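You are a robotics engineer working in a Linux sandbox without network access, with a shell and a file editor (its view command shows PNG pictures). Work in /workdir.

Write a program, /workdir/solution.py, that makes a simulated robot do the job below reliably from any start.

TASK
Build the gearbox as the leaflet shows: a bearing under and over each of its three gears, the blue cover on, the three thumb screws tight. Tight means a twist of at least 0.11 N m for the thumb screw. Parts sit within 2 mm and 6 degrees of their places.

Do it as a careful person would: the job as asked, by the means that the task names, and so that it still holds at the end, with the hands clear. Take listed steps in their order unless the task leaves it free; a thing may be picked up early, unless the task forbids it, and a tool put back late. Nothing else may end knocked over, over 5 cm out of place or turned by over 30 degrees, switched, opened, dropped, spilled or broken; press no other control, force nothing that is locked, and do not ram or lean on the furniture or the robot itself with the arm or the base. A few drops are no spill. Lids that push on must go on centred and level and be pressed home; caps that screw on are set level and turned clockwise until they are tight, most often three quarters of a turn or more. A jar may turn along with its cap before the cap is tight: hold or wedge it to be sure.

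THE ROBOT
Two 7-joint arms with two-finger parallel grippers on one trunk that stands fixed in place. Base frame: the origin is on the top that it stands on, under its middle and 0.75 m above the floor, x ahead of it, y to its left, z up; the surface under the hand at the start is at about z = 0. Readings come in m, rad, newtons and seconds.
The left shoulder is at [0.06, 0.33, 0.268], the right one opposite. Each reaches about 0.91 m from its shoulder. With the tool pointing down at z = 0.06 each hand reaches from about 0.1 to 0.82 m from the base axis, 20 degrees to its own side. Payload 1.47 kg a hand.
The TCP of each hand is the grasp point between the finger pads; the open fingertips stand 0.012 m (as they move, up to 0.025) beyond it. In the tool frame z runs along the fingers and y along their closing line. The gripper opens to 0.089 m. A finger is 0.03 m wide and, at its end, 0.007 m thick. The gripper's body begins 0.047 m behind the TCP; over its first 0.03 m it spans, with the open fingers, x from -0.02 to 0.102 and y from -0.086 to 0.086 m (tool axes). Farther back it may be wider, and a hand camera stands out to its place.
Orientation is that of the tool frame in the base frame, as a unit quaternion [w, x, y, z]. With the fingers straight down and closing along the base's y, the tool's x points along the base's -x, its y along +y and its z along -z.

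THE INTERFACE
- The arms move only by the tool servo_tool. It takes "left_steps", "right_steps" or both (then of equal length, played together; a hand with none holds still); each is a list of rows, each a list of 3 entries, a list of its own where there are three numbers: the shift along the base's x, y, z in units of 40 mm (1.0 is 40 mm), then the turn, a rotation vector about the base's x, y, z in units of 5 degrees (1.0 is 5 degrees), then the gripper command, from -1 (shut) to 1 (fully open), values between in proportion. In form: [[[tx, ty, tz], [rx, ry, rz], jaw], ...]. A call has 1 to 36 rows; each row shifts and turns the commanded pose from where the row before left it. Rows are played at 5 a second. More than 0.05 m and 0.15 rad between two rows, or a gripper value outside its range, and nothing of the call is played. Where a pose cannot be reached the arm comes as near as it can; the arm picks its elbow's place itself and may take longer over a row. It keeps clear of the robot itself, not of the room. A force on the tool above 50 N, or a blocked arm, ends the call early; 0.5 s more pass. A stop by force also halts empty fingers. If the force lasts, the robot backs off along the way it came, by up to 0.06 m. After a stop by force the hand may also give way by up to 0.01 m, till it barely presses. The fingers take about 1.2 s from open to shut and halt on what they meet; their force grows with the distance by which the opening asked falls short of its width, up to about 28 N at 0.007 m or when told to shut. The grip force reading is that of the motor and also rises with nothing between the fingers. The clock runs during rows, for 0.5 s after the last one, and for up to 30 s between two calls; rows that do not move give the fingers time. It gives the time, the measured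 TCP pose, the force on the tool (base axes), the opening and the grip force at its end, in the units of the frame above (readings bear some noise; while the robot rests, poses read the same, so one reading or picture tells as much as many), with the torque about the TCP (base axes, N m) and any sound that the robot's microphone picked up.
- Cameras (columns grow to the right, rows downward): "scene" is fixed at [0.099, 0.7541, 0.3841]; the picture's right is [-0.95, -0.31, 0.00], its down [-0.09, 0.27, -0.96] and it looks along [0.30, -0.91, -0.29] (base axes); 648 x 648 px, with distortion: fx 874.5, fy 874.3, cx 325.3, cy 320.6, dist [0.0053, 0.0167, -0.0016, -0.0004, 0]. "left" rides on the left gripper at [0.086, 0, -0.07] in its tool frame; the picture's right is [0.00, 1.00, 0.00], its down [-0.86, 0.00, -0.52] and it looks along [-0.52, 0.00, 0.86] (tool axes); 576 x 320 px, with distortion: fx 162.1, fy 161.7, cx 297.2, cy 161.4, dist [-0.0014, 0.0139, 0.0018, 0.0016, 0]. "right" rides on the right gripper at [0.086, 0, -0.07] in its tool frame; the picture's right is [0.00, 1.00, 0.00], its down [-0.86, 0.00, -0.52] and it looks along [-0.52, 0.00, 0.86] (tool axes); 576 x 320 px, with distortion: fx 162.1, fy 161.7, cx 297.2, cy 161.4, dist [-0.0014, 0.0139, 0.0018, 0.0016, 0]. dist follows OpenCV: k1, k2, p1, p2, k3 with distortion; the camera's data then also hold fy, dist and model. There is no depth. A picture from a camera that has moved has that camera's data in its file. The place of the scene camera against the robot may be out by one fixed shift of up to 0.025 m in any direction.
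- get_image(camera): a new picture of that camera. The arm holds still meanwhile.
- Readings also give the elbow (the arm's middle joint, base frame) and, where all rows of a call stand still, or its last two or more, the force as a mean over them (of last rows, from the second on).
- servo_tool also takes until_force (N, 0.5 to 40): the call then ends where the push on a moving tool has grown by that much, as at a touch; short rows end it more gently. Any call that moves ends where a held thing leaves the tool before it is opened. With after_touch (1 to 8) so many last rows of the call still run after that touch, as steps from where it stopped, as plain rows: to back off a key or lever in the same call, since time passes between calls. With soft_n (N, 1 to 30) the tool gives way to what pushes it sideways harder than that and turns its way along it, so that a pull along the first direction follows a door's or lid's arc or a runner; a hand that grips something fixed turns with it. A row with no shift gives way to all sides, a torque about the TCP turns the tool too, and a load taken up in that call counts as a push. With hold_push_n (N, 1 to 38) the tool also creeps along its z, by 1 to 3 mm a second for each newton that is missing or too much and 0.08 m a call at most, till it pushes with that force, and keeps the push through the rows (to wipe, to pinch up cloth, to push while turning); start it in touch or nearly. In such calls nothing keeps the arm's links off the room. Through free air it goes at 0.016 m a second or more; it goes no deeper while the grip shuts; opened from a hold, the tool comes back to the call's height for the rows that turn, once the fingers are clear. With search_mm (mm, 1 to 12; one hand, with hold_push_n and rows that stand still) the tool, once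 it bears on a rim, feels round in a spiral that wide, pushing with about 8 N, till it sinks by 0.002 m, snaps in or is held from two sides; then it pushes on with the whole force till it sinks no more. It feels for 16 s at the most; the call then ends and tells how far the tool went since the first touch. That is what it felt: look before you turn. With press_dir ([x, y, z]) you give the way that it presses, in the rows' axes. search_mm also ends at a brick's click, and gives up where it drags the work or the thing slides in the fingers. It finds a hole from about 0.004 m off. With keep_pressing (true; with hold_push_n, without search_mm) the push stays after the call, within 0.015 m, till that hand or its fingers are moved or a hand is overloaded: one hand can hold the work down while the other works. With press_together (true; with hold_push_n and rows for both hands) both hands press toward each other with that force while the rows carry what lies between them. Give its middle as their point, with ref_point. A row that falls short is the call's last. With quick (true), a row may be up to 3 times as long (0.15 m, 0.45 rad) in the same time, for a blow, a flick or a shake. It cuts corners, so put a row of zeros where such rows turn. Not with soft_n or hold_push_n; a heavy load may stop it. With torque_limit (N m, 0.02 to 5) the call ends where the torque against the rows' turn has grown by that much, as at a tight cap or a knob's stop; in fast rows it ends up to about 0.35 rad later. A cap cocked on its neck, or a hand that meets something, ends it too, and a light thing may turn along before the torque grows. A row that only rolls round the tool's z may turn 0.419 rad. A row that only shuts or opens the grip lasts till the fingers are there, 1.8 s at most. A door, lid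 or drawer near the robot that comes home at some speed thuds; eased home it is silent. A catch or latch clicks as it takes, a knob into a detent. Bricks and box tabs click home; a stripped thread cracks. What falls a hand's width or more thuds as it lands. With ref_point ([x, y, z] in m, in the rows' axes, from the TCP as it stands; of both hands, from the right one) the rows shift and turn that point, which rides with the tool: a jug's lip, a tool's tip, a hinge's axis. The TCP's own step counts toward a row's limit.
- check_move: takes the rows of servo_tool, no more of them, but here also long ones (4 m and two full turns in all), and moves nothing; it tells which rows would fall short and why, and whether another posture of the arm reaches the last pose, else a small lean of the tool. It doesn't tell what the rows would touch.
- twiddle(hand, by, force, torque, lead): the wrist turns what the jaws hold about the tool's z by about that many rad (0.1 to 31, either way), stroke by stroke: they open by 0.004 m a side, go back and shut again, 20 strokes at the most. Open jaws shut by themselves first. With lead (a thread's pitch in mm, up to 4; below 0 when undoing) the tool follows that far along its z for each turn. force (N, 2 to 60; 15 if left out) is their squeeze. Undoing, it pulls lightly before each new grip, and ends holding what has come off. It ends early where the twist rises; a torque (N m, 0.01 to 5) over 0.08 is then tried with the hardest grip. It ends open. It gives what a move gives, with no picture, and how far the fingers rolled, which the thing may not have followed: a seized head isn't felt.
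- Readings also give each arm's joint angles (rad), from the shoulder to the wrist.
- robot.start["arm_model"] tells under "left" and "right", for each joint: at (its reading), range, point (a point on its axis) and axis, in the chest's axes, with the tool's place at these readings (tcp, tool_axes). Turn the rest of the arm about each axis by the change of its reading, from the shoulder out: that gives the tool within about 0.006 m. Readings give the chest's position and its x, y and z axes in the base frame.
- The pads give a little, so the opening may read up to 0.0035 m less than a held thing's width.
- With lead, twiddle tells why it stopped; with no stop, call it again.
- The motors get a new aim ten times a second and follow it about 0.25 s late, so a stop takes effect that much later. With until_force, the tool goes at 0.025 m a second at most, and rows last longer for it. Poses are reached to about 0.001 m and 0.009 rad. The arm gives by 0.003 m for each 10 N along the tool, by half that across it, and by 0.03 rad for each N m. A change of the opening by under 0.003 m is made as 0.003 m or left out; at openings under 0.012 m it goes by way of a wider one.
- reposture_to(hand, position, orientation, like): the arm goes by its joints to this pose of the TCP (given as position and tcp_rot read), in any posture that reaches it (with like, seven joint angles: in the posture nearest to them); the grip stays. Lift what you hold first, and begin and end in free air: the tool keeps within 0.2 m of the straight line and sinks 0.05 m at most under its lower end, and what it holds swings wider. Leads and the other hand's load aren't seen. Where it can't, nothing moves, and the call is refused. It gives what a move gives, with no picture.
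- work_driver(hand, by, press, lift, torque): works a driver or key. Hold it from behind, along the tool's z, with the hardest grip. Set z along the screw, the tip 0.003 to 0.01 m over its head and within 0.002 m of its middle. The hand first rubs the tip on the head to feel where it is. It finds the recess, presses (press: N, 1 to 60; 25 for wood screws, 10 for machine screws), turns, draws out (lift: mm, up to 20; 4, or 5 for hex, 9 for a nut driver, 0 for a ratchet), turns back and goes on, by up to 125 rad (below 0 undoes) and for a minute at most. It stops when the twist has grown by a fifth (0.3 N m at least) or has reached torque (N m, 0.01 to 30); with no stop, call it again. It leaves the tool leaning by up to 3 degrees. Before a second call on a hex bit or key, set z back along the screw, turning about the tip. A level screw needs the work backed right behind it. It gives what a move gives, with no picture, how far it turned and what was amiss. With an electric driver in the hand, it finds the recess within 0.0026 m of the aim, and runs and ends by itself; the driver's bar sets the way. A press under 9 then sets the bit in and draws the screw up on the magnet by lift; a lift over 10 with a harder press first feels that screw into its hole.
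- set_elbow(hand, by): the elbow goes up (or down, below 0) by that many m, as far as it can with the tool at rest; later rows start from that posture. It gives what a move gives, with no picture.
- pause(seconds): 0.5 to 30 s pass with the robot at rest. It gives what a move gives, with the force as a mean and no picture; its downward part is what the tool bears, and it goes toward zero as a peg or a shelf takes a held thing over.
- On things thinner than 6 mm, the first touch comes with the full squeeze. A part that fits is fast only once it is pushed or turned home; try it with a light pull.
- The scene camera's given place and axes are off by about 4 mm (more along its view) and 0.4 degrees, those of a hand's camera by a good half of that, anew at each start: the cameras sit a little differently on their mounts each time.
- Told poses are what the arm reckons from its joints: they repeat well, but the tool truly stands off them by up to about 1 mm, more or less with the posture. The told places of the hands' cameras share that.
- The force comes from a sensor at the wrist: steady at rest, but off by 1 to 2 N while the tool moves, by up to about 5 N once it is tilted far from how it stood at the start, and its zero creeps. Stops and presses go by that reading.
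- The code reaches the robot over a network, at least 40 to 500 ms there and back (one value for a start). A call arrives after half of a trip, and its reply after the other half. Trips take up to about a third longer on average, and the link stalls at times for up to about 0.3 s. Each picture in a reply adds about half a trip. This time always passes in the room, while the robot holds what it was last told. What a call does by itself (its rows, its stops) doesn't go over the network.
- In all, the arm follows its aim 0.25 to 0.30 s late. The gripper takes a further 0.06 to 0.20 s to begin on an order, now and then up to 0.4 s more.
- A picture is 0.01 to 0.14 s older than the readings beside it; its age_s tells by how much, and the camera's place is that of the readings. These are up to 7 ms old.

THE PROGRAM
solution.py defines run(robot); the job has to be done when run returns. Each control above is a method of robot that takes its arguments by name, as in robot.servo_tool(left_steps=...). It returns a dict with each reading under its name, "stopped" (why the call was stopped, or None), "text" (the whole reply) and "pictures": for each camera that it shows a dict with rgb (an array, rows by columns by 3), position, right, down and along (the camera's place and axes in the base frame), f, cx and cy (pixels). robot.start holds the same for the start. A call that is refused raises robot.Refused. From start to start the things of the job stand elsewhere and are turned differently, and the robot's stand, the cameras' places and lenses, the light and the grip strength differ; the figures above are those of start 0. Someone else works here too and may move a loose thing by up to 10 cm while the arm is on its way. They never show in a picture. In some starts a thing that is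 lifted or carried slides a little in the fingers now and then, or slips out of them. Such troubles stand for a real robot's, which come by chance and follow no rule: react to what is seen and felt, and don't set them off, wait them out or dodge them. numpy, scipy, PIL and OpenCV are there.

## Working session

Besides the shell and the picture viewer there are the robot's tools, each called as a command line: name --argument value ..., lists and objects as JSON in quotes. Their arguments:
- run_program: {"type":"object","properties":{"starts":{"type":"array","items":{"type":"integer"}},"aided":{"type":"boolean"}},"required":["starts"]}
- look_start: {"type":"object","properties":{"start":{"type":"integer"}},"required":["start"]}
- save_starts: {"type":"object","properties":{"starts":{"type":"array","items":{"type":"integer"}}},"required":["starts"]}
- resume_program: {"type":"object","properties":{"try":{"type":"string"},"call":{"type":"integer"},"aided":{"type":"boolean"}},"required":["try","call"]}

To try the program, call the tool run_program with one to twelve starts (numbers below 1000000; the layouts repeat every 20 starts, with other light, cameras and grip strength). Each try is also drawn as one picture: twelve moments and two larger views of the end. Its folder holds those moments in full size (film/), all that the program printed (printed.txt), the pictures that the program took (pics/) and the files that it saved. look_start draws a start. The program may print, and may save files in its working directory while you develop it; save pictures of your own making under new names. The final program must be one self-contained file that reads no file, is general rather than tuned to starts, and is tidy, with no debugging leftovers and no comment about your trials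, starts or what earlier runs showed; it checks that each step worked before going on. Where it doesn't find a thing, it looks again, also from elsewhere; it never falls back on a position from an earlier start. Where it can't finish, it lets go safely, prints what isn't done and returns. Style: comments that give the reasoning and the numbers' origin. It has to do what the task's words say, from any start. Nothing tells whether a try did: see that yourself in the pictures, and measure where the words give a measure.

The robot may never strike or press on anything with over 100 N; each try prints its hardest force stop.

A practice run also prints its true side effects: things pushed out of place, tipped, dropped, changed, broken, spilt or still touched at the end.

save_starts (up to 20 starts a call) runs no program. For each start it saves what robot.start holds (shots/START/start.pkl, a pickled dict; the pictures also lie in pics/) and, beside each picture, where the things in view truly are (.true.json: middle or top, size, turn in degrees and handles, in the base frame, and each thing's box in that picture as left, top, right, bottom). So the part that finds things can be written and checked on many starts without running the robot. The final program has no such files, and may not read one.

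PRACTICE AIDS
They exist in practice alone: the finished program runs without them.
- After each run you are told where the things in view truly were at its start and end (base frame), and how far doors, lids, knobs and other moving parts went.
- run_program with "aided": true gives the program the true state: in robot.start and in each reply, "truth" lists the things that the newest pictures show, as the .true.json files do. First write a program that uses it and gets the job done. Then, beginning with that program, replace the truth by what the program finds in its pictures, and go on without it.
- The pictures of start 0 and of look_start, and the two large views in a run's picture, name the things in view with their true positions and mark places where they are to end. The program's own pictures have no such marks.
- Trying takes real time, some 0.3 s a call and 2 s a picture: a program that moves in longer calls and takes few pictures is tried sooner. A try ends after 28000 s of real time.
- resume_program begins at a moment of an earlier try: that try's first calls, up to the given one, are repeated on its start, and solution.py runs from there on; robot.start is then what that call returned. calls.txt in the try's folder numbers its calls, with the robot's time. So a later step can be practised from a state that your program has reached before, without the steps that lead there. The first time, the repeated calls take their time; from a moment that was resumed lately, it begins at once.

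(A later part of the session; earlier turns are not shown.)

```bash
cd /workdir; cat src/50_arm.py
```

```text
# -------------------------------------------------------------------------------- the arms

FULLY_OPEN = 88.7
TRAVEL_GAP = 10          # mm kept from everything on the way, beside and below
TALLEST_PART = 56        # less the gap, this still clears a top shaft that stands on the board


def upright_hand(yaw):
    """Fingers down, with the camera looking toward the bearing `yaw`."""
    return turn(Z, yaw) @ HAND_DOWN


def lean_and_yaw(R):
    """A hand's orientation as a lean from straight down (a rotation vector) and a yaw."""
    lean = swing(-Z, R[:, 2])
    return rotation_vector(lean), bearing_of(-lean.T @ R[:, 0])


def straight(start, goal, pace=35.0):
    """Poses along a line, no farther apart than a row of servo_tool may be."""
    step = goal.step_from(start)
    count = int(max(np.linalg.norm(step[:3]) / pace, np.linalg.norm(step[3:]) / 0.13)) + 1
    return [start.nudged(step * (i + 1) / count) for i in range(count)]


BALL = np.concatenate([on_circle(np.arange(0, 360, 45)) * np.cos(a) - Z * np.sin(a) for a in (0, 0.5, 1, np.pi / 2)])


class Joints:
    """An arm's chain of joints in the base frame, to foresee where its links will be."""

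    def __init__(self, start, side):
        model, chest = start["arm_model"][side], np.multiply(start["chest position"], 1000)
        self.at, self.range = np.array(model["at"]), np.array(model["range"])
        self.points, self.axes = np.multiply(model["point"], 1000) + chest, unit(np.array(model["axis"]))
        self.tool = Pose(np.multiply(model["tcp"], 1000) + chest,
                         Rotation.from_matrix(np.transpose(model["tool_axes"])).as_matrix())

    def posture(self, angles):
        """A point on each joint's axis, the axes, and the tool's pose."""
        link, points, axes = Pose(), [], []
        turns = Rotation.from_rotvec(self.axes * (angles - self.at)[:, None]).as_matrix()
        for point, axis, R in zip(self.points, self.axes, turns):
            points.append(link(point)), axes.append(link.R @ axis)
            link = link @ Pose(point - R @ point, R)
        return np.array(points), np.array(axes), link @ self.tool

    def toward(self, angles, goal, steps=3, moving=1):
        """Like the robot, it reaches a nearby pose with the least motion of the (moving) joints."""
        for _ in range(steps):
            points, axes, tool = self.posture(angles)
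            J = np.vstack([np.cross(axes, tool.p - points).T, axes.T]) * moving
            step = J.T @ np.linalg.solve(J @ J.T + 1e-6 * np.eye(6), goal.step_from(tool))
            angles = angles + step / max(1, 2 * abs(step).max())
        return angles

    def unwound(self, angles):
        """The posture that holds the tool in the same pose with the third joint at 0."""
        seed = np.r_[angles[0] + angles[2], 0, 0, angles[3], 0, angles[5:]]
        return self.toward(seed, self.posture(angles)[2], 20, np.arange(7) != 2)

    def underside(self, angles):
        """Points round the forearm and the wrist, which are about 130 mm thick, and round the
        elbow, which bulges out by as much to the side."""
        points, axes, _ = self.posture(angles)
        forearm = points[5] + np.outer((0, 70, 140, 210, 280), unit(axes[4] * (axes[4] @ (points[3] - points[5]))))
        centres = np.r_[forearm, points[3] + np.outer((-55, 55), axes[3]), points[6:]]
        return (centres[:, None] + BALL * np.reshape((85, 75, 65, 65, 65, 80, 80, 60), (-1, 1, 1))).reshape(-1, 3)


class Arm:
    """One arm with its gripper and its camera.  Its poses are given in the board's frame."""

    def __init__(self, robot, side):
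        self.robot, self.side, self.sign = robot, side, 1 if side == "left" else -1
        self.frame = Pose()        # the robot's base as seen from the board
        self.error = np.zeros(6)   # by how much the arm's own reckoning is out just here
        self.height_error = 0.0    # the part of that which a touch has shown
        self.asked = FULLY_OPEN    # the opening last asked for
        self.load = None           # the Thing in the fingers, with its pose in the tool frame
        self.grip = None           # the Grip that holds it
        self.gripped = 0.0         # the opening at which the fingers closed on it
        self.read(robot.start)
        self.mount = self.told.inverse() @ told_camera(robot.start["pictures"][side])
        self.joints = Joints(robot.start, side)
        self.foot = self.joints.points[0] * (1, 1, 0)

    def read(self, reply):
        w, *xyz = reply[self.side + "_tcp_rot"]
        self.told = Pose(np.multiply(reply[self.side + "_position"], 1000),
                         Rotation.from_quat([*xyz, w]).as_matrix())
        self.opening = 1000 * reply[self.side + "_gripper_width"]
        self.angles = np.array(reply[self.side + "_joint angles"])
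        self.twist = reply[self.side + "_torque"][2]  # against a clockwise turn, seen from above
        self.reply = reply
        return reply["stopped"]

    @property
    def pose(self):
        return (self.frame @ self.told).nudged(self.error)

    def snap(self):
        view = View(self.robot.get_image(camera=self.side)["pictures"][self.side], self.pose @ self.mount)
        for corners in finger_boxes(self.opening) + hand_boxes(self.opening)[:5]:
            view.hide(self.pose(box(*corners)))
        for x, y, _ in self.foot * ((1, 1, 1), (1, -1, 1)):  # bolts there look like parts
            view.hide(self.frame(np.r_[ring(x, y, 68, 0), ring(x, y, 68, 60)]))
        return view

    def pose_in(self, view):
        return view.pose @ self.mount.inverse()

    def look(self, rough=False):
        """Takes a picture, and corrects the hand's pose by the grid in it.  The height is left
        alone: the arm reckons that to 0.3 mm, the camera only to 1 mm."""
        view = self.snap()
        if view.register(rough):
            self.error = self.pose_in(view).step_from(self.frame @ self.told)
            self.error[2] = self.height_error
        return view

    def rows(self, poses, opening):
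        jaw = float(np.clip(2 * opening / FULLY_OPEN - 1, -1, 1))
        steps = [b.step_from(a).reshape(2, 3) @ self.frame.R for a, b in zip([self.pose] + poses, poses)]
        return [[(shift / 40).tolist(), (np.degrees(spin) / 5).tolist(), jaw] for shift, spin in steps]

    def play(self, poses, opening=None, **options):
        """Moves through the poses, one row each; gives the reason if the robot stopped early."""
        if opening is not None:
            self.asked = opening
        rows = self.rows(poses, self.asked)
        for i in range(0, len(rows), 36):
            stopped = self.read(self.robot.servo_tool(**{self.side + "_steps": rows[i:i + 36]}, **options))
            if self.load and self.asked == 0 and ("left the tool" in str(stopped) or self.opening < 2):
                lost, self.load = self.load, None
                raise Setback("the %s slipped out of the fingers" % lost.shape.name)
            if stopped:
                return stopped
        return None

    def foresee(self, poses, relief):
        """Whether the joints allow this way, with the elbow high and the links clear of things."""
        angles, base = self.angles, self.frame.inverse()
        for pose in poses:
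            before, angles = angles, self.joints.toward(angles, base @ pose)
            spare = np.minimum(angles - self.joints.range[:, 0], self.joints.range[:, 1] - angles)
            if (np.any((spare < 0.06) & (abs(angles) > abs(before))) or abs(angles - before).max() > 0.45
                    or self.joints.posture(angles)[0][3, 2] < 370
                    or relief.headroom(self.frame(self.joints.underside(angles)), TRAVEL_GAP) < TRAVEL_GAP):
                return False
        return True

    def can_follow(self, poses, relief):
        """Also asks the robot, which knows its own body; it takes 36 rows, so they are thinned out."""
        rows = self.rows(poses[::-1][::len(poses) // 36 + 1][::-1], self.asked)
        return (self.foresee(poses, relief)
                and "fall short" not in self.robot.check_move(**{self.side + "_steps": rows})["text"])

    def rise_to(self, height):
        if self.pose.p[2] < height - 3:
            self.shift(Z * (height - self.pose.p[2]), 25.0)

    def unwind(self, allowed=0.9):
        """With the upper arm near upright the first and third joints drift apart from move to move,
        until the elbow swings out to the side or a joint meets its limit.  This takes that back."""
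        if abs(self.angles[2]) > allowed:
            self.rise_to(150)  # the hand may sink by 50 mm on the way
            *xyz, w = Rotation.from_matrix(self.told.R).as_quat().tolist()
            try:
                self.read(self.robot.reposture_to(hand=self.side, position=(self.told.p / 1000).tolist(),
                                                  orientation=[w, *xyz], like=self.joints.unwound(self.angles).tolist()))
            except self.robot.Refused:
                self.read(self.robot.set_elbow(hand=self.side, by=0.2))

    def set_opening(self, opening):
        self.play([self.pose] * 3, opening)

    def shift(self, by, pace=12.0):
        return self.play(straight(self.pose, self.pose.moved(by), pace))

    def settle(self, goal, within=0.3):
        """Friction in the joints leaves each move about 0.5 mm out; small steps take that up."""
        for _ in range(4):
            miss = goal.step_from(self.pose)
            if np.linalg.norm(miss[:2]) < within and abs(miss[2]) < 2 * within \
                    and np.degrees(np.linalg.norm(miss[3:])) < 1.2 * within:
                break
            self.play(straight(self.pose, goal, 8.0) + [goal])

    def polar(self, pose):
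        """Reach, azimuth, height, lean and wrist turn; the wrist cannot pass through 0 or 360."""
        out = pose.p - self.frame(self.foot)
        azimuth = bearing_of(out)
        lean, yaw = lean_and_yaw(pose.R)
        here = np.allclose(pose.p, self.pose.p)
        middle = 180 + here * self.sign * np.degrees(self.angles[6])
        return np.r_[np.linalg.norm(out[:2]), azimuth, pose.p[2], lean, middle + wrap(yaw - azimuth - middle)]

    def sweep(self, start, goal):
        """Poses from start to goal as the arm swings round its foot, never in toward it."""
        a, b = self.polar(start), self.polar(goal)
        span = abs(b - a)
        travel = np.linalg.norm([span[0], np.radians(span[1]) * max(a[0], b[0]), span[2]])
        spin = np.hypot(abs((b - a)[[1, 6]].sum()), np.degrees(np.linalg.norm(span[3:6])))
        count = int(max(travel / 35, spin / 7.3)) + 1
        return [Pose(self.frame(self.foot) * (1, 1, 0) + on_circle(c[1]) * c[0] + Z * c[2],
                     Rotation.from_rotvec(c[3:6]).as_matrix() @ upright_hand(c[1] + c[6]))
                for c in np.linspace(a, b, count + 1)]

    def route(self, start, goal, relief, opening, load):
        """Up, across and down, as low as the things on the way allow: a part that slips out
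        of the fingers then does not fall far."""
        across = self.sweep(start, goal)
        points = np.concatenate([*hand_points(round(opening)), *([load.pose(load.shape.skin)] if load else [])])
        fine = [p for a, b in zip(across, across[1:]) for p in straight(a, b, 15.0)]
        room = min(relief.headroom(p(points), TRAVEL_GAP) for p in [start] + fine)
        if np.linalg.norm((goal.p - start.p)[:2]) > 60:  # something may have been put in the way
            room = min(room, min(p(points)[:, 2].min() for p in (start, goal)) - TALLEST_PART)
        lift = Z * max(0.0, TRAVEL_GAP - room)
        across = [p.moved(lift) for p in across]
        if lift[2] < 1:
            return straight(start, across[1], 45.0) + across[2:] + [goal]
        # The arm trails its rows by 0.3 s; a repeated pose lets it catch up at the corners.
        return (straight(start, across[0], 20.0) + across + [across[-1]]
                + straight(across[-1], goal, 15.0) + [goal])

    def travel(self, goal, relief, opening=None):
        """Goes to a pose in free air; gives whether it got there."""
        widest = self.opening if opening is None else max(self.opening, opening)
        stopped = self.play(self.route(self.pose, goal, relief, widest, self.load), opening)
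        miss = goal.step_from(self.pose)
        return not stopped and np.linalg.norm(miss[:3]) < 5 and np.linalg.norm(miss[3:]) < 0.05

    def feel_down(self, depth, force=3.0, pace=1.0):
        """Sinks by `pace` mm a row, slowly enough to stop gently; gives whether it touched."""
        return bool(self.play(straight(self.pose, self.pose.moved(-Z * depth), pace), until_force=force))

    def press_down(self, force, **options):
        self.play([self.pose] * 2, press_dir=(-Z @ self.frame.R).tolist(), hold_push_n=force, **options)

    def azimuth(self, point):
        return bearing_of(point - self.frame(self.foot))

    def station(self, x, y, z, yaw):
        """A pose with the fingers down, given in the base frame for the left arm, mirrored for the right."""
        return self.frame @ Pose((x, y * self.sign, z), upright_hand(yaw * self.sign))

    def parking(self):
        """A pose beside the board: on the left high above the bin, on the right short of the wall."""
        return self.station(330, 470 if self.sign > 0 else min(470, 440 + self.frame.p[1]), 330, -90)
```

```bash
cd /workdir; cat src/60_finding.py src/65_grips.py
```

```text
# ---------------------------------------------------------------------- finding the parts

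def without(views, blocks):
    """Copies of the views in which the given convex blocks are blanked out."""
    copies = [copy.copy(view) for view in views]
    for view in copies:
        view.free = view.free.copy()
        for block in blocks:
            view.hide(block, 1)
    return copies


def behind(views, things):
    """Copies of the views that leave out whatever the known things hide."""
    copies, relief = without(views, []), Relief(things)
    for view in copies:
        view.relief = relief
    return copies


def among(views, things):
    """Copies of the views in which to look for something that may lie on or against known things."""
    copies = behind(views, things)
    for view, thing in itertools.product(copies, things + FIXTURES + [Thing(BOARD, Pose())]):
        view.blank_edges(thing)
    return copies


def nearest_views(views, point, count):
    showing = [view for view in views if view.sees(point + 10 * np.r_[np.eye(3), -np.eye(3)]).mean() > 0.4]
    return sorted(showing, key=lambda view: np.linalg.norm(view.pose.p - point))[:count]


def table_cells(height):
    """The bench top between the robot and the leaflet in 2 mm cells, `height` above it."""
    cells = np.stack(np.broadcast_arrays(np.arange(-300.0, 158, 2)[:, None], np.arange(-470.0, 420, 2), 0), -1)
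    cells[..., 2] = ground(cells) + height
    return cells


def consensus(views, maps, cells):
    """For each cell the lower median of the maps' values, over the near views that show it."""
    values = []
    for view, image in zip(views, maps):
        uv = view.project(cells)
        shown = (sample(view.free, uv) > 0.99) & (np.linalg.norm(cells - view.pose.p, axis=-1) < 340)
        values.append(np.where(shown, sample(image, uv), np.float32(np.inf)))
    values = np.sort(values, 0)
    count = np.isfinite(values).sum(0)
    return np.where(count > 1, np.take_along_axis(values, np.maximum(count - 1, 0)[None] // 2, 0)[0], 0)


def corners(view):
    """High where edges run in several directions, as on a part; low on grain and on long edges."""
    gx, gy = (g * view.free[..., None] for g in view.slopes)
    xx, yy, xy = (cv2.GaussianBlur(np.mean(m, 2), (0, 0), 3.5) for m in (gx * gx, gy * gy, gx * gy))
    return np.sqrt(np.maximum((xx + yy) / 2 - np.hypot((xx - yy) / 2, xy), 0))


def spots(views, near, count):
    """Places at which something stands out in most pictures, the clearest first."""
    maps, found = [corners(view) for view in views], []
    for height in (7, 23):  # most parts lie low, but of a polished shaft only the top shows
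        cells = table_cells(height)
        strength = cv2.GaussianBlur(consensus(views, maps, cells).astype(np.float32), (0, 0), 1.5)
        peaks = (strength == ndimage.maximum_filter(strength, 11)) & (strength > 0.012)
        if near is not None:
            peaks &= np.linalg.norm(cells[..., :2] - near[:2], axis=-1) < 170
        found += zip(strength[peaks], cells[peaks])
    places = []
    for _, place in sorted(found, key=lambda f: -f[0]):
        if all(np.linalg.norm((place - other)[:2]) > 8 for other in places):
            places.append(place)
    return places[:count]


def leanings(tilts):
    """Rotations that tip the z axis by each of the tilts, toward bearings about 15 degrees apart."""
    return np.array([turn(on_circle(heading), tilt) for tilt in tilts
                     for heading in np.linspace(0, 360, max(1, round(24 * np.sin(np.radians(tilt)))), endpoint=False)])


def search(shape, spot, turns, views, relief, span, keep, step=2.0):
    """Rests the shape in each turn at each place near the spot; gives the best few."""
    if len(turns) > 64:  # in portions, to spare memory
        return best_of([thing for half in np.array_split(turns, 2)
                        for thing in search(shape, spot, half, views, relief, span, keep, step)], keep)
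    ticks = np.arange(-span, span + 0.1, step)
    places = np.array([(spot[0] + x, spot[1] + y, 0) for x in ticks for y in ticks if np.hypot(x, y) <= span + 1])
    skin = (shape.skin[::len(shape.skin) // 80 + 1] - shape.middle) @ turns.transpose(0, 2, 1)
    middles = places - Z * relief.headroom(places[:, None] + skin[:, None], 0)[..., None]
    centred = middles[:, len(places) // 2]
    total, count = 0, 30
    for view in views:
        # So near the spot, moving the shape only shifts its outline in the picture.
        _, uv, along, seen = view.outline(shape, centred - turns @ shape.middle, turns)
        shown = np.argsort(~seen, 1, kind="stable")[:, :seen.sum(1).max()]
        uv, along = (np.take_along_axis(as_complex(m), shown, 1) for m in (uv, unit(along) * seen[..., None]))
        shifts = as_complex(view.project(middles) - view.project(centred)[:, None])
        edges = sample(as_pairs(view.edges * view.free), as_pairs(uv[:, None] + shifts[:, :, None]))
        total = total - (as_complex(edges) @ np.conj(along * along)[..., None])[..., 0].real
        count = count + seen.sum(1, keepdims=True)
    score = total / count
    best = score.argmax(1)
    return [Thing(shape, Pose(middles[i, best[i]] - turns[i] @ shape.middle, turns[i]), score[i, best[i]])
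            for i in np.argsort(-score.max(1))[:keep]]


def refine(shape, pose, views):
    """Fits the pose freely.  If the part then stands or lies flat on the ground, its height and
    tilt are known exactly, and the rest is fitted again with that."""
    pose = fit(shape, pose, views, 1.5, 4)
    tilt, floor = angle_between(pose.axis, Z), ground(pose(shape.middle))
    rest = 90 * round(tilt / 90)
    flat = pose @ Pose(shape.middle)
    flat.R = turn(unit(np.cross(Z, pose.axis)), rest - tilt) @ flat.R
    flat = flat @ Pose(-shape.middle)
    sunk = floor - flat(shape.skin)[:, 2].min()
    if abs(rest - tilt) < 8 and abs(sunk) < 3:
        flat = fit(shape, flat.moved(Z * sunk), views, (1.5, 1.5, 0), (0, 0, 4))
        if agreement(shape, flat, views) > 0.88 * agreement(shape, pose, views):
            pose = flat
    return Thing(shape, pose, likeness(shape, pose, views))


def best_of(things, count):
    return sorted(things, key=lambda thing: -thing.score)[:count]


NUDGES = np.array([turn(X, a) @ turn(Y, b) for a in (-6, 0, 6) for b in (-6, 0, 6)])


def rough_places(shape, spot, turns, views, relief, span):
    """A coarse search, and a fine one round each of its best results."""
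    poses = [search(shape, rough.middle, rough.pose.R @ NUDGES, views, relief, 4, 1, 1.0)[0].pose
             for rough in search(shape, spot, turns, views, relief, span, 4)]
    return best_of([Thing(shape, pose, likeness(shape, pose, views)) for pose in poses], 4)


def locate(shape, spot, turns, views, relief, span):
    return best_of([refine(shape, rough.pose, views)
                    for rough in rough_places(shape, spot, turns, views, relief, span)], 1)[0]


def find_cover(views, relief):
    """The cover is the one large blue thing; its long axis leaves two ways round to try."""
    cells = table_cells(COVER_TOP)
    tones = (np.log(view.rgb.astype(np.float32) + 25).transpose(2, 0, 1) for view in views)
    blue = [np.float32(np.minimum(b - r - 0.2, b - g) > 0.12) for r, g, b in tones]
    labels, count = ndimage.label(consensus(views, blue, cells) > 0.5)
    sizes = np.bincount(labels.ravel(), minlength=2)[1:]
    if sizes.max() < 500:  # a third of its top
        return None
    patch = cells[labels == 1 + sizes.argmax()]
    spot = patch.mean(0)
    heading = bearing_of(np.linalg.svd(patch[:, :2] - spot[:2], full_matrices=False)[2][0])
    spins = turn(Z, heading + np.add.outer((-90, 90), (-8, -4, 0, 4, 8)).ravel())
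    near = nearest_views(views, spot, 6)
    turns = (leanings((0, 10, 20, 30))[:, None] @ spins).reshape(-1, 3, 3)
    return locate(COVER, spot, turns, near, relief, 10)


ANY_TURN = leanings((0, 20, 40, 70, 90, 110, 140, 160, 180))
RECOGNISED = 0.42  # parts score 0.5 to 0.8, and the best chance likenesses about 0.35


def recognise(views, wanted, known, near=None):
    """Finds the wanted shapes (a list, with repeats) among what is not known already."""
    wanted, found = list(wanted), []

    def take(thing):
        if thing and thing.shape in wanted and thing.score > RECOGNISED and all(
                np.linalg.norm(thing.middle - other.middle) > 9 for other in known + found):
            wanted.remove(thing.shape)
            found.append(thing)

    for shape, posts in ((SMALL_BEARING, SMALL_POSTS), (LARGE_BEARING, LARGE_POSTS)):
        for post in posts if shape in wanted else ():
            close = nearest_views(views, np.array([*post, POST_TOP]), 5)
            pose = fit(shape, Pose((*post, POST_TOP)), close, (0.5, 0.5, 0), 0)
            take(Thing(shape, pose, agreement(shape, pose, close)))
    if COVER in wanted:
        take(find_cover(views, Relief(known + found)))
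    # Clear cases first: once they are blanked out, the faint ones have less to compete with.
    # Most parts lie in the open, but one that fell may lie on or against something.
    for least, in_the_open in ((0.6, True), (0.5, True), (0.55, False), (RECOGNISED, True), (RECOGNISED, False)):
        shapes = [shape for shape in dict.fromkeys(wanted) if shape is not COVER]
        if not shapes:
            break
        clear = without(among(views, known + found), blocks_of(FIXTURES + known + found) if in_the_open else [])
        places = [(spot, nearest_views(clear, spot, 6)) for spot in spots(clear, near, 16 if in_the_open else 28)]
        guesses = []
        for shape in shapes:
            span = 8 + shape.radius // 3 + shape.length // 8
            rough = [rough_places(shape, spot, ANY_TURN, close, clear[0].relief, span)[0]
                     for spot, close in places if len(close) > 1]
            guesses += [refine(shape, guess.pose, nearest_views(clear, guess.middle, 6))
                        for guess in best_of(rough, 2 + 2 * wanted.count(shape))]
        earlier = len(found)
        for guess in best_of(guesses, None):
            # What a better guess has explained no longer counts for this one.
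            close = without(nearest_views(clear, guess.middle, 6), blocks_of(found[earlier:]))
            if guess.score > least and np.mean([v.sees(guess.pose(guess.shape.skin)) for v in close] or 0) > 0.35:
                take(guess)
    return found

# ---------------------------------------------------------------------------------- grips

class Grip:
    """A way to hold a part: across `width`, with the point `at` of the part lying `aside` from the
    pads' middle and `depth` above their ends, and the hand pitched and spun against the part.
    An endwise grip closes along the part's axis."""

    def __init__(self, width, at, depth, aside=0.0, pitch=0.0, spin=0.0, endwise=False):
        self.width, self.at, self.endwise, self.cost = width, np.array(at, float), endwise, 3.0 * endwise
        R = turn(Y, pitch) @ HAND_DOWN @ turn(Z, -spin) @ turn(X, 90 * endwise)
        self.held = Pose((aside, 0, fingertip(width) - depth), R) @ Pose(-self.at)

    def tool(self, pose, spin=0.0):
        """The hand's pose on a part at `pose`; at spin 0 it closes along the part's y."""
        return pose @ Pose(R=turn(Z, spin)) @ self.held.inverse()

    def opening(self, gap):
        return max(self.width + 2 * gap, 14.0)  # below 12 mm the gripper opens wide first


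# The stretches by which each part can be taken: width between the pads, from, to.  The pads
# close on a gear's pitch circle.
BANDS = {SMALL_BEARING: [(19, 0, 7)], LARGE_BEARING: [(24, 0, 7)], IDLER_GEAR: [(27, 0, 10)],
         IDLER_SHAFT: [(9.6, 14, 24), (9.6, 7, 17)], DIFF_GEAR: [(14.6, 17, 33), (49, 7, 17)],
         TOP_SHAFT: [(9.6, 17, 29), (6.4, 29, 44), (19, 7, 17)], SCREW: [(16, 26, 36), (4, 4, 16)]}


@functools.lru_cache(None)
def any_grips(shape):
    """Grips at all pitches, out to the pads' corners, that get a firm hold of a stretch.  They
    come in families of one stretch and pitch, the firmest of each first."""
    if shape is COVER:
        return [[Grip(14, (0, 1.2, 32), 11.5, spin=spin)] for spin in (90, -90)]
    families = []
    for (width, low, high), pitch in itertools.product(BANDS[shape], range(-165, 181, 15)):
        family = []
        for aside, depth in itertools.product((-12, -10, -7, 0, 7, 10, 12), (2.5, 4, 5.5, 8)):
            grip = Grip(width, Z * (low + high) / 2, depth, aside, pitch)
            line = grip.held(Z * np.arange(low, high, 0.25)[:, None])
            bearing = 0.25 * np.sum((abs(line[:, 0]) < 14.2) & (line[:, 2] < fingertip(width) - 0.8))
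            if bearing > 4.5 and not shape.contains(grip.held.inverse()(hand_points(round(width + 4))[0]), 0.8):
                grip.cost = 3.5 - 0.3 * min(bearing, 10) - 0.05 * depth
                family.append(grip)
        families.append(sorted(family, key=lambda grip: grip.cost))
    # Where there is no room beside a part that lies or stands on edge, there may be at its ends.
    for spin in (0, 180):
        families.append([Grip(shape.length, shape.middle, depth, aside, spin=spin, endwise=True)
                         for depth in (5, 2.5, 0)[:2 + shape.reversible] for aside in (0, -10, 10)])
    return families


def level_spin(pose):
    """The spin at which the fingers close along a level line."""
    return bearing_of(pose.R[2, :2]) if angle_between(pose.axis, Z) % 180 > 1 else -bearing_of(pose.R[:, 0])


def approach(tool):
    """Downward, as far as that keeps the pads in their planes."""
    return unit(-Z + tool.R[:, 1] * tool.R[2, 1])


def hand_room(tool, opening, relief):
    """How well a hand fits among the things about it: 0 (not), 1 (just) or 2 (with ease)."""
    fingers, rest = (tool(points) for points in hand_points(round(opening)))
    if abs(tool.R[2, 1]) > 0.1:  # it does not come straight down
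        fingers, rest = (p - approach(tool) * np.reshape((0, 10, 20), (-1, 1, 1)) for p in (fingers, rest))
    if relief.headroom(fingers, 1).min() < 0.9 or relief.headroom(rest, 5).min() < 4:
        return 0
    return 1 + (relief.headroom(fingers, 4).min() > 0.9 and relief.headroom(rest, 12).min() > 10)


def strain(arm, tool):
    """How far a pose is from those that suit the arm: 0 if it is easy, 10 or more if out of reach."""
    wrist = tool(-Z * 247)  # the wrist's bend lies 247 mm behind the TCP
    reach = np.linalg.norm((wrist - arm.frame(arm.foot))[:2])
    twist = abs(wrap(lean_and_yaw(tool.R)[1] - arm.azimuth(wrist) - 180))
    # The wrist, the gripper's body and the camera have to stay off the other arm's base.
    apart = np.linalg.norm((tool(np.array([(0, 0, -247), (0, 0, -100), (86, 0, -80)])) - arm.frame(arm.foot * (1, -1, 1)))[:, :2], axis=1)
    return ((max(0, 280 - reach) / 28) ** 2 + (max(0, reach - 560) / 65) ** 2 + (max(0, twist - 110) / 22) ** 2
            + np.sum((np.maximum((175, 160, 130) - apart, 0) / 12) ** 2))
```

```bash
cd /workdir; cat src/70_bench.py
```

```text
# ------------------------------------------------------------------------------ the bench

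NARROW = 14.0  # an opening at which the fingers hide little of the picture
# Stations from which each camera, 200 mm up, sees a strip 200 by 400 mm: a far lane on the arm's
# own side, and a lane near the robot on the other side, where this arm need not fold up.
SURVEY = ([(380, y, 130, 90) for y in (420, 335, 250, 165, 80, -5)]
          + [(190, y, 130, 90) for y in (40, -40, -120, -200, -280)])
KIT = ([SMALL_BEARING] * 4 + [LARGE_BEARING] * 2 + [SCREW] * 3
       + [IDLER_SHAFT, DIFF_GEAR, TOP_SHAFT, IDLER_GEAR, COVER])


class Bench:
    """The two arms, and what they have seen of the things before them."""

    def __init__(self, robot):
        self.robot = robot
        self.arms = [Arm(robot, "right"), Arm(robot, "left")]
        self.busy = None
        self.housing = Thing(LOWER_HALF, Pose())
        self.loose = []      # the Things that lie about
        self.done = []       # the Steps whose parts are in their places
        self.lost_at = None  # where a part was last missed
        self.unfound = 0     # how many parts even the widest search has not turned up

    @property
    def built(self):
        return [Thing(step.shape, self.housing.pose @ step.place) for step in self.done]

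    def things(self, but=None):
        return [thing for thing in [self.housing] + self.built + self.loose if thing is not but]

    def relief(self, but=None):
        return Relief(self.things(but))

    def use(self, arm):
        """Only one hand is over the board at a time."""
        if self.busy not in (None, arm):
            self.park(self.busy)
        self.busy = arm
        arm.unwind()
        return arm

    def park(self, arm):
        arm.rise_to(150)
        if not arm.foresee(arm.sweep(arm.pose, arm.parking()), self.relief()):
            arm.unwind(0.2)
        arm.travel(arm.parking(), self.relief())

    def find_board(self):
        """Finds the green rectangle from high above; its far side is the one toward the leaflet."""
        arm, other = self.arms
        other.play(other.sweep(other.pose, other.parking())[1:], NARROW)
        self.busy = arm
        plane = np.stack(np.broadcast_arrays(np.arange(0, 800, 2.0)[:, None], np.arange(-600, 600, 2.0), MAT), -1)
        green = np.zeros(plane.shape[:2], np.uint8)
        for station in ((370, 0, 300, 180), (300, 120, 320, 180), (440, -120, 320, 180), (400, 0, 400, 120)):
            goal = arm.station(*station)
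            arm.play(arm.sweep(arm.pose, goal)[1:] + [goal], NARROW)
            view = arm.snap()
            green |= sample(greenish(view.rgb) * view.free, view.project(plane)) > 0.5
            labels, count = ndimage.label(cv2.morphologyEx(green, cv2.MORPH_OPEN, np.ones((7, 7))))
            if count:
                largest = labels == 1 + np.argmax(np.bincount(labels.ravel())[1:])
                corners = cv2.boxPoints(cv2.minAreaRect(plane[largest][:, :2].astype(np.float32)))
                short, long = sorted((corners[1] - corners[0], corners[2] - corners[1]), key=np.linalg.norm)
                if np.all(abs(np.linalg.norm([short, long], axis=1) - 2 * BOARD_HALF) < 16):
                    board = Pose((*corners.mean(0), 0), turn(Z, bearing_of(short * np.sign(short[0]))))
                    arm.frame = other.frame = board.inverse()
                    return
        raise Stuck("the parts board was not found")

    def calibrate(self, arm):
        """Finds where the camera sits on the hand by turning the wrist, and the fingers' true
        height by touching the rim of the large pocket."""
        self.use(arm)
        above = np.array([*DIFF_SEAT, 100.0])
        errors, axes, views = [], [], []
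        for wrist in (45, 135, 225, 315)[::-arm.sign]:
            arm.travel(Pose(above, upright_hand(arm.azimuth(above) + wrist)), self.relief(), 19.0)
            view = arm.look(rough=True)
            if view.registered:
                errors.append(arm.pose_in(view).step_from(arm.frame @ arm.told))
                axes.append(np.kron(np.eye(2), arm.pose.R))
                views.append(view)
        if len(views) < 3:
            raise Stuck("the %s camera does not make out the mat's grid" % arm.side)
        # What turns along with the wrist is the mount's error; the rest is that of the board's place.
        J = np.vstack([np.hstack([np.eye(6), a[:, [0, 1, 3, 4]]]) for a in axes])
        common, offset = np.split(np.linalg.lstsq(J, np.concatenate(errors), rcond=None)[0], [6])
        arm.mount = Pose().nudged(np.insert(offset, [2, 4], (-common[2], 0))) @ arm.mount
        arm.frame = (arm.frame @ arm.told).nudged(common * (1, 1, 0, 0, 0, 1)) @ arm.told.inverse()
        arm.error = np.zeros(6)
        self.housing.pose = fit(LOWER_HALF, self.housing.pose, views, (1.5, 1.5, 0), (0, 0, 1.5))
        if agreement(LOWER_HALF, self.housing.pose, views) < RECOGNISED:
            raise Stuck("the lower half is not between its pegs")

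        touching = self.housing.pose((*DIFF_SEAT, POCKET_RIM + fingertip(19.0)))
        arm.travel(Pose(touching + Z * 7, upright_hand(90 * arm.sign)), self.relief())
        arm.look()
        arm.settle(Pose(touching + Z * 5, upright_hand(90 * arm.sign)), 0.7)
        if not arm.feel_down(10):
            raise Stuck("the %s hand did not feel the lower half" % arm.side)
        arm.press_down(3)
        arm.error[2] = arm.height_error = touching[2] - arm.pose.p[2]
        arm.mount = arm.mount.moved(Z * arm.height_error)
        trace("touch", arm.side, arm.height_error, arm.reply[arm.side + "_force"])
        arm.shift(Z * 60, 20.0)

    def missing(self):
        wanted = list(KIT)
        for thing in self.built + self.loose:
            wanted.remove(thing.shape)
        return wanted

    def survey_views(self, arm, offset=(0, 0, 0, 0)):
        self.use(arm)
        views = []
        for station in SURVEY:
            arm.travel(arm.station(*np.add(station, offset)), self.relief(), NARROW)
            views.append(arm.look())
        return views

    def prepare(self):
        self.find_board()
        views = []
        for arm in self.arms:
            self.calibrate(arm)
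            views += self.survey_views(arm)
        self.loose = recognise(views, KIT, self.things())

    def viewpoints(self, arm, point, count, height, spread, opening, relief):
        """The cost of seeing a point from several sides, and the hand's poses for that.  The point
        is best seen between the open fingers; if need be the hand keeps farther off or higher up."""
        options, chosen, now = [], [], arm.polar(arm.pose)[6]
        for wrist, (ahead, aside, rise, cost) in itertools.product(range(30, 331, 15), (
                (15, 0, 0, 0), (2, 0, 25, 1.5), (-15, 0, 60, 4), (75, 0, 0, 3), (45, 70, 0, 4), (45, -70, 0, 4))):
            yaw = arm.azimuth(point) + wrist
            tool = Pose(point * (1, 1, 0) + turn(Z, yaw) @ (ahead, aside, height + rise), upright_hand(yaw))
            if relief.headroom(tool(np.concatenate(hand_points(round(opening)))), TRAVEL_GAP) > TRAVEL_GAP / 2:
                options.append((strain(arm, tool) + cost + abs(wrist - now) / 100, wrist, tool))
        while options and len(chosen) < count:
            chosen.append(min(options, key=lambda o: o[0]))
            options = [o for o in options if abs(o[1] - chosen[-1][1]) >= spread and o[0] < chosen[0][0] + 12]
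        chosen.sort(key=lambda o: o[1])
        if chosen and abs(chosen[0][1] - now) > abs(chosen[-1][1] - now):
            chosen.reverse()
        cost = (sum(o[0] for o in chosen) + 15 * (count - len(chosen))) / count + 1.5 * (arm is not self.busy)
        return cost, arm, [o[2] for o in chosen]

    def close_views(self, point, count, height=95.0, spread=70.0, opening=70.0):
        relief, views = self.relief(), []
        _, arm, tools = min((self.viewpoints(arm, point, count, height, spread, opening, relief) for arm in self.arms),
                            key=lambda o: o[0])
        for tool in tools:
            self.use(arm).travel(tool, relief, opening)
            views.append(arm.look())
        return views

    def review(self, views, but=None):
        """Forgets loose things that these pictures ought to show and do not: they have been moved."""
        for thing in [thing for thing in self.loose if thing is not but]:
            close = [view for view in views if np.linalg.norm(view.pose.p - thing.middle) < 270
                     and view.sees(thing.pose(thing.shape.skin)).mean() > 0.8]
            if len(close) > 1 and agreement(thing.shape, thing.pose, close) < 0.45 * thing.score:
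                seen = fit(thing.shape, thing.pose, close, (1, 1, 0), 0)
                trace("review", thing.shape.name, thing.middle, thing.score, agreement(thing.shape, thing.pose, close), agreement(thing.shape, seen, close), len(close))
                if agreement(thing.shape, seen, close) < 0.45 * thing.score:
                    self.loose.remove(thing)
                    self.lost_at = thing.middle

    def look_for(self, shape):
        """Searches round the place where something was lost, and then all over the bench, for
        this shape and for whatever else is missing, since that may lie in the hands' way."""
        def content():
            self.unfound = min(self.unfound, len(self.missing()))
            return len(self.missing()) == self.unfound and any(thing.shape is shape for thing in self.loose)

        for offset in (None, (0, 0, 0, 0), (35, 40, -15, 25), (-25, -30, 40, -25)):
            if content():
                return
            if offset:
                views = [view for arm in sorted(self.arms, key=lambda arm: arm is not self.busy)
                         for view in self.survey_views(arm, offset)]
            elif self.lost_at is not None:
                views = self.close_views(self.lost_at, 6, 125.0, 45.0, NARROW)
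            else:
                continue
            self.review(views)
            wanted = self.missing()
            found = recognise(views, wanted, self.things(), None if offset else self.lost_at)
            trace("look_for", offset, [s.name for s in wanted], [v.call for v in views][::len(views) - 1], *[x for t in found for x in (t.shape.name, t.middle, t.pose.axis, t.score)])
            self.loose += found
        self.unfound = len(self.missing())
        if not content():
            raise Stuck("no %s is to be found" % shape.name)

    def examine(self, thing):
        """Measures a loose thing from close by; forgets it if it is not there any more."""
        views = self.close_views(thing.middle, 3, max(80.0, thing.middle[2] + 55))
        self.review(views, thing)
        seen = Thing(thing.shape, thing.pose, 0.0)
        if on_post(thing):
            seen.pose = fit(thing.shape, thing.pose, views, (0.7, 0.7, 0), 0)
            seen.score = agreement(thing.shape, seen.pose, views)
        if seen.score < 0.6:
            views = among(views, self.things(thing))
            seen = refine(thing.shape, thing.pose, views)
        if seen.score < 0.6 and thing.shape is not COVER and views:
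            seen = best_of([seen, locate(thing.shape, thing.middle, ANY_TURN, views, views[0].relief, 14)], 1)[0]
        thing.pose, thing.score = seen.pose, seen.score
        if seen.score < RECOGNISED:
            trace("not there", thing.shape.name, thing.middle, seen.score)
            self.loose.remove(thing)
            self.lost_at = thing.middle

    def find(self, shape):
        """A loose part of this shape, freshly measured.  One that has fallen comes first."""
        examined = []
        for _ in range(8):
            self.look_for(shape)
            thing = min((thing for thing in self.loose if thing.shape is shape),
                        key=lambda thing: np.linalg.norm(thing.middle) + 500 * on_post(thing))
            if thing in examined:
                return thing
            self.examine(thing)
            examined.append(thing)
        raise Stuck("the %s is never where it was seen" % shape.name)


def on_post(thing):
    return thing.shape in (SMALL_BEARING, LARGE_BEARING) and any(
        np.linalg.norm(thing.pose.p - (*post, POST_TOP)) < 2 for post in SMALL_POSTS + LARGE_POSTS)
```

```bash
cd /workdir; cat src/80_handling.py
```

```text
# ------------------------------------------------------------------------------- handling

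class Plan:
    """One arm's way to take a thing, seen at `pose`, and to bring it to its goal."""

    def __init__(self, arm, grip, pose, opening, pick, place):
        self.arm, self.grip, self.pose, self.opening, self.pick, self.place = arm, grip, pose, opening, pick, place


def hover(tool, opening, top):
    """The pose backed off from `tool` until the fingers are above the height `top`."""
    lowest = tool(hand_points(round(opening))[0])[:, 2].min()
    return tool.moved(approach(tool) * max(top - lowest, 0) / approach(tool)[2])


def picks_for(grip, shape, pose, relief):
    """Where the hand can take a part with this grip: cost, opening and pose of the hand."""
    for spin in (0,) if shape is COVER else level_spin(pose) + np.arange(0, 360, 15):
        tool = grip.tool(pose, spin)
        lean, roll = angle_between(tool.axis, -Z), abs(angle_between(tool.R[:, 1], Z) - 90)
        for gap in (5.0, 2.5) if lean < 72 and roll < 35 else ():
            room = hand_room(tool, grip.opening(gap), relief)
            if room:
                yield 4 - 2 * room + 2 * (gap < 5) + (lean / 40) ** 2 + (roll / 12) ** 2, grip.opening(gap), tool
                break


def ways_to_move(bench, thing, families, placings, relief):
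    """Plans, with their costs, that take `thing` with a grip out of one of the families and bring
    it to one of the hand poses that placings(grip) offers."""
    shape = thing.shape
    poses = [thing.pose] + [thing.pose @ Pose(2 * shape.middle, HAND_DOWN)] * shape.reversible
    for pose, family in itertools.product(poses, families):
        for grip in family:
            picks = list(picks_for(grip, shape, pose, relief))
            places = list(placings(grip)) if picks else []
            for arm in bench.arms if places else ():
                ends = [(cost + strain(arm, tool), arm.polar(tool)[6], tool) for cost, tool in places]
                for cost, opening, pick in picks:
                    cost += grip.cost + strain(arm, pick) + (arm is not bench.busy)
                    cost += 4 * sum(abs(np.sum(pick.R * other.R)) > 2.7 for other in thing.failed)
                    wrist = arm.polar(pick)[6]
                    ranked = sorted(((cost + c + abs(w - wrist) / 150, tool) for c, w, tool in ends), key=lambda o: o[0])
                    yield from ((c, Plan(arm, grip, pose, opening, pick, tool)) for c, tool in ranked[:6:2])
            if places:
                break


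def plan_move(bench, thing, families, placings):
    """The easiest of those ways that an arm can follow; None if there is none."""
    relief, top, failed = bench.relief(thing), thing.pose(thing.shape.skin)[:, 2].max(), []
    options = sorted(ways_to_move(bench, thing, families, placings, relief), key=lambda o: o[0])

    def way(plan):
        arm, above = plan.arm, hover(plan.pick, plan.opening, top + 8)
        load = Thing(thing.shape, plan.pick.inverse() @ plan.pose)
        return (arm.route(arm.pose, above, relief, plan.opening, None) + straight(above, plan.pick)
                + arm.route(plan.pick, plan.place, relief, plan.opening, load))

    bench.use(bench.busy)
    for cost, plan in options:
        before = [other for other in failed if other.arm is plan.arm]
        if cost > 35 or len(before) == 30 or any(
                np.sum(other.pick.R * plan.pick.R) > 2.85 and np.sum(other.place.R * plan.place.R) > 2.7 for other in before):
            continue
        if plan.arm.foresee(way(plan), relief) and bench.use(plan.arm).can_follow(way(plan), relief):
            trace("plan", thing.shape.name, plan.arm.side, cost, len(failed), "pick", lean_and_yaw(plan.pick.R), "place", lean_and_yaw(plan.place.R), plan.opening, plan.grip.width, plan.grip.held(plan.grip.at))
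            return plan
        failed.append(plan)
    trace("no plan", thing.shape.name, len(options), len(failed))
    return None


def centred(shape, grip, pose):
    """What a part's pose in the hand becomes as the pads close on it and square it up."""
    if shape is COVER or grip.endwise:  # the pads lie on flat faces
        normal = pose.R[:, 2 * grip.endwise]
        square = swing(normal, Y * np.sign(normal[1]))
    else:
        square = swing(pose.axis, pose.axis * (1, 0, 1))
    return Pose(pose(grip.at) * (1, 0, 1), square @ pose.R) @ Pose(-grip.at)


def take(bench, thing, plan):
    """Picks a thing up; it is then the arm's load."""
    arm, shape = plan.arm, thing.shape
    above = hover(plan.pick, plan.opening, thing.pose(shape.skin)[:, 2].max() + 8)
    thing.failed.append(plan.pick)  # unless it is gone from here by the end
    if not arm.travel(above, bench.relief(), plan.opening):
        raise Setback("the hand did not get to the %s" % shape.name)
    views = [arm.look()]
    if not on_post(thing):
        views = among(views, bench.things(thing))
    still = fit(shape, thing.pose, views, (1, 1, 0), 0)
    trace("take", shape.name, still.p - thing.pose.p, agreement(shape, still, views), thing.score, views[0].registered)
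    if agreement(shape, still, views) < 0.4 * thing.score or np.linalg.norm(still.p - thing.pose.p) > 2.5:
        raise Setback("the %s has moved" % shape.name)
    arm.settle(above, 0.7)
    way = plan.pick.p - above.p
    if arm.play(straight(arm.pose, plan.pick.moved(-unit(way) * 2), 2.5), until_force=5):
        arm.shift(above.p - arm.pose.p)
        raise Setback("the fingers met something beside the %s" % shape.name)
    arm.settle(plan.pick, 0.4)
    arm.set_opening(0)
    trace("gripped", arm.opening, arm.pose.step_from(plan.pick)[:3], arm.reply[arm.side + "_force"])
    if not -2.5 < arm.opening - plan.grip.width < 2.5:
        arm.set_opening(max(plan.opening, arm.opening + 4))
        arm.shift(-way)
        raise Setback("the fingers did not close on the %s as they should" % shape.name)
    bench.loose.remove(thing)
    arm.load = Thing(shape, centred(shape, plan.grip, arm.pose.inverse() @ plan.pose))
    arm.grip, arm.gripped = plan.grip, arm.opening
    arm.shift(Z * 12, 3.0)


def measure_load(arm, view):
    """Sees how the part sits in the fingers.  Between the pads it can only have slid in their
    plane, and have turned about the line along which they close."""
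    shape, tool = arm.load.shape, arm.pose_in(view)
    if abs(arm.opening - arm.gripped) > 1.5:
        arm.load.pose = arm.load.pose.moved(Z * 10)  # most likely down to a thinner stretch
        raise Setback("the %s has slid in the fingers" % shape.name)
    expected = tool @ arm.load.pose
    near = fit(shape, expected, [view], (0.6, 0.1, 0.5), (0.1, 1.0, 0.1), tool.R)
    slid = fit(shape, expected, [view], (2.0, 0.1, 2.5), (0.1, 7.0, 0.1), tool.R)
    scores = [agreement(shape, pose, [view]) for pose in (expected, near, slid)]
    trace("load", shape.name, arm.opening, np.array(scores), *[((tool.inverse() @ seen @ Pose(arm.grip.at)).step_from(arm.load.pose @ Pose(arm.grip.at)) * (1, 1, 1, 57, 57, 57))[[0, 2, 4]] for seen in (near, slid)], view.registered)
    LOG['notes'].append(dict(k='load', call=view.call, shape=shape.name, tool=_P(tool), load=_P(arm.load.pose), at=arm.grip.at))
    if scores[2] > max(0.35, scores[1] + 0.1):
        arm.load.pose = tool.inverse() @ slid


def let_go(arm, top):
    """Opens the fingers a little and draws them up clear of the height `top`."""
    arm.set_opening(arm.grip.opening(2.5))
    arm.load = None
    arm.shift(hover(arm.pose, arm.opening, top + 10).p - arm.pose.p, 5.0)


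def free_spots(relief, near):
    """The nearest few places on the mat that have 36 mm of room all round."""
    cells = np.array(list(itertools.product(range(-100, 101, 20), range(-220, 221, 20), [MAT])))
    around = np.concatenate([on_circle(np.arange(0, 360, 10)) * r for r in (0, 8, 16, 24, 32)])
    found = []
    for cell in sorted(cells[relief.headroom(cells[:, None] + around, 4) > -0.5], key=lambda c: np.linalg.norm(c - near)):
        if all(np.linalg.norm(cell - other) > 90 for other in found):
            found.append(cell)
    return found[:3]


def release_tilts(thing):
    """How far from upright a part may be let go, and still end up fit to be taken."""
    if thing.shape is SCREW:
        return 90, 105  # its head is the heavy end: it lies, or stands on that
    if thing.shape is TOP_SHAFT and thing.pose.axis[2] < -0.5:
        return 50, 75, 100  # upside down, it is turned over in two goes
    return (0,) if thing.shape in (IDLER_SHAFT, TOP_SHAFT, COVER) else (0, 20, 40, 55)


def resting_places(thing, held, opening, spots, relief):
    """Hand poses, with their costs, at which a part held like this just touches the mat."""
    endwise, tilts = abs(held.axis[1]) > 0.7, release_tilts(thing)
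    if endwise:  # it is let go lying, or, if it is a disc, tipped so that it falls flat
        tilts = (50,) if thing.shape.length < 15 else (90,)
    for tilt, sign in itertools.product(tilts, (1, -1)):
        R = (turn(X, sign * (90 - tilt)) if endwise else turn(Y, sign * tilt) @ swing(HAND_DOWN @ held.axis, Z)) @ HAND_DOWN
        middle, skin = held(thing.shape.middle) @ R.T, held(thing.shape.skin) @ R.T
        tool = Pose(-np.r_[middle[:2], skin[:, 2].min()], R)
        lean = angle_between(tool.axis, -Z)
        if lean < 72 and tool(np.concatenate(hand_points(round(opening))))[:, 2].min() > 1 and (tilt or sign > 0):
            for spot, yaw in itertools.product(spots, range(0, 360, 30)):
                place = Pose(spot, turn(Z, yaw)) @ tool
                if hand_room(place, opening, relief):
                    yield ((tilt - tilts[0]) / 12 + (lean / 40) ** 2
                           + np.linalg.norm(spot - thing.middle) / 150, place)


def set_down(bench, arm, place):
    """Puts the load down on the mat, where it is a loose thing again."""
    if not arm.travel(place.moved(Z * 16), bench.relief()):
        raise Setback("the hand did not get to a free place")
    arm.look()
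    arm.settle(place.moved(Z * 16), 0.7)
    if not arm.feel_down(13, 3.0, 2.0):
        arm.feel_down(16, 2.5)
    thing = Thing(arm.load.shape, arm.pose @ arm.load.pose)
    let_go(arm, thing.pose(thing.shape.skin)[:, 2].max())
    bench.loose.append(thing)


def lay_aside(bench, arm):
    """Gets rid of a load that could not be put in, so that it can be taken afresh."""
    relief, thing = bench.relief(), Thing(arm.load.shape, arm.pose @ arm.load.pose)
    places = resting_places(thing, arm.load.pose, arm.grip.opening(2.5), free_spots(relief, thing.middle), relief)
    ranked = sorted(places, key=lambda o: o[0] + strain(arm, o[1]) + np.linalg.norm(o[1].step_from(arm.pose)[3:]))
    for _, place in ranked[:12]:
        if arm.can_follow(arm.route(arm.pose, place, relief, arm.opening, arm.load), relief):
            return set_down(bench, arm, place)
    raise Stuck("there is no place to put the %s down" % thing.shape.name)


def rearrange(bench, thing, families, clearing=True):
    """Brings a part that lies badly to a free place, the right way up or nearer to it.  If the hands
    cannot get at it, a part that lies close by is cleared away instead."""
    relief = bench.relief(thing)
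    spots = free_spots(relief, thing.middle)
    plan = plan_move(bench, thing, families + any_grips(thing.shape),
                     lambda grip: resting_places(thing, grip.held, grip.opening(2.5), spots, relief))
    if not plan:
        others = [other for other in bench.loose if other is not thing and np.linalg.norm(other.middle - thing.middle) < 50 + 50 * (other.shape is COVER)]
        if not others or not clearing:
            raise Setback("the hands cannot get at the %s" % thing.shape.name)
        bench.examine(others[0])
        return others[0] in bench.loose and rearrange(bench, others[0], [], False)
    take(bench, thing, plan)
    set_down(bench, plan.arm, plan.place)


def feel_home(arm, goal, engaged, slack):
    """Lowers the load onto its seat, the hand to `goal`; they first meet `engaged` mm higher.
    Gives whether it got to within `slack` mm of there."""
    def short():
        return arm.pose.p[2] - goal.p[2]

    def show(tag):
        trace("  feel", tag, arm.pose.p - goal.p, arm.reply[arm.side + "_force"], arm.opening)

    arm.settle(goal.moved(Z * short()), 0.5)
    if not arm.feel_down(short() - engaged - 2.5, pace=2.5):
        arm.settle(goal.moved(Z * (engaged + 2.5)), 0.3)
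    show("start")
    for force, options in ((0, {}), (5, {}), (8, {"search_mm": 3}), (8, {"search_mm": 4})):
        if force:
            arm.press_down(force, **options)
            show((force, options))
        if short() > 0.7:
            arm.feel_down(short() + 1)
            show("down")
        if short() < (slack if force else 1.0):
            return True
    return False
```

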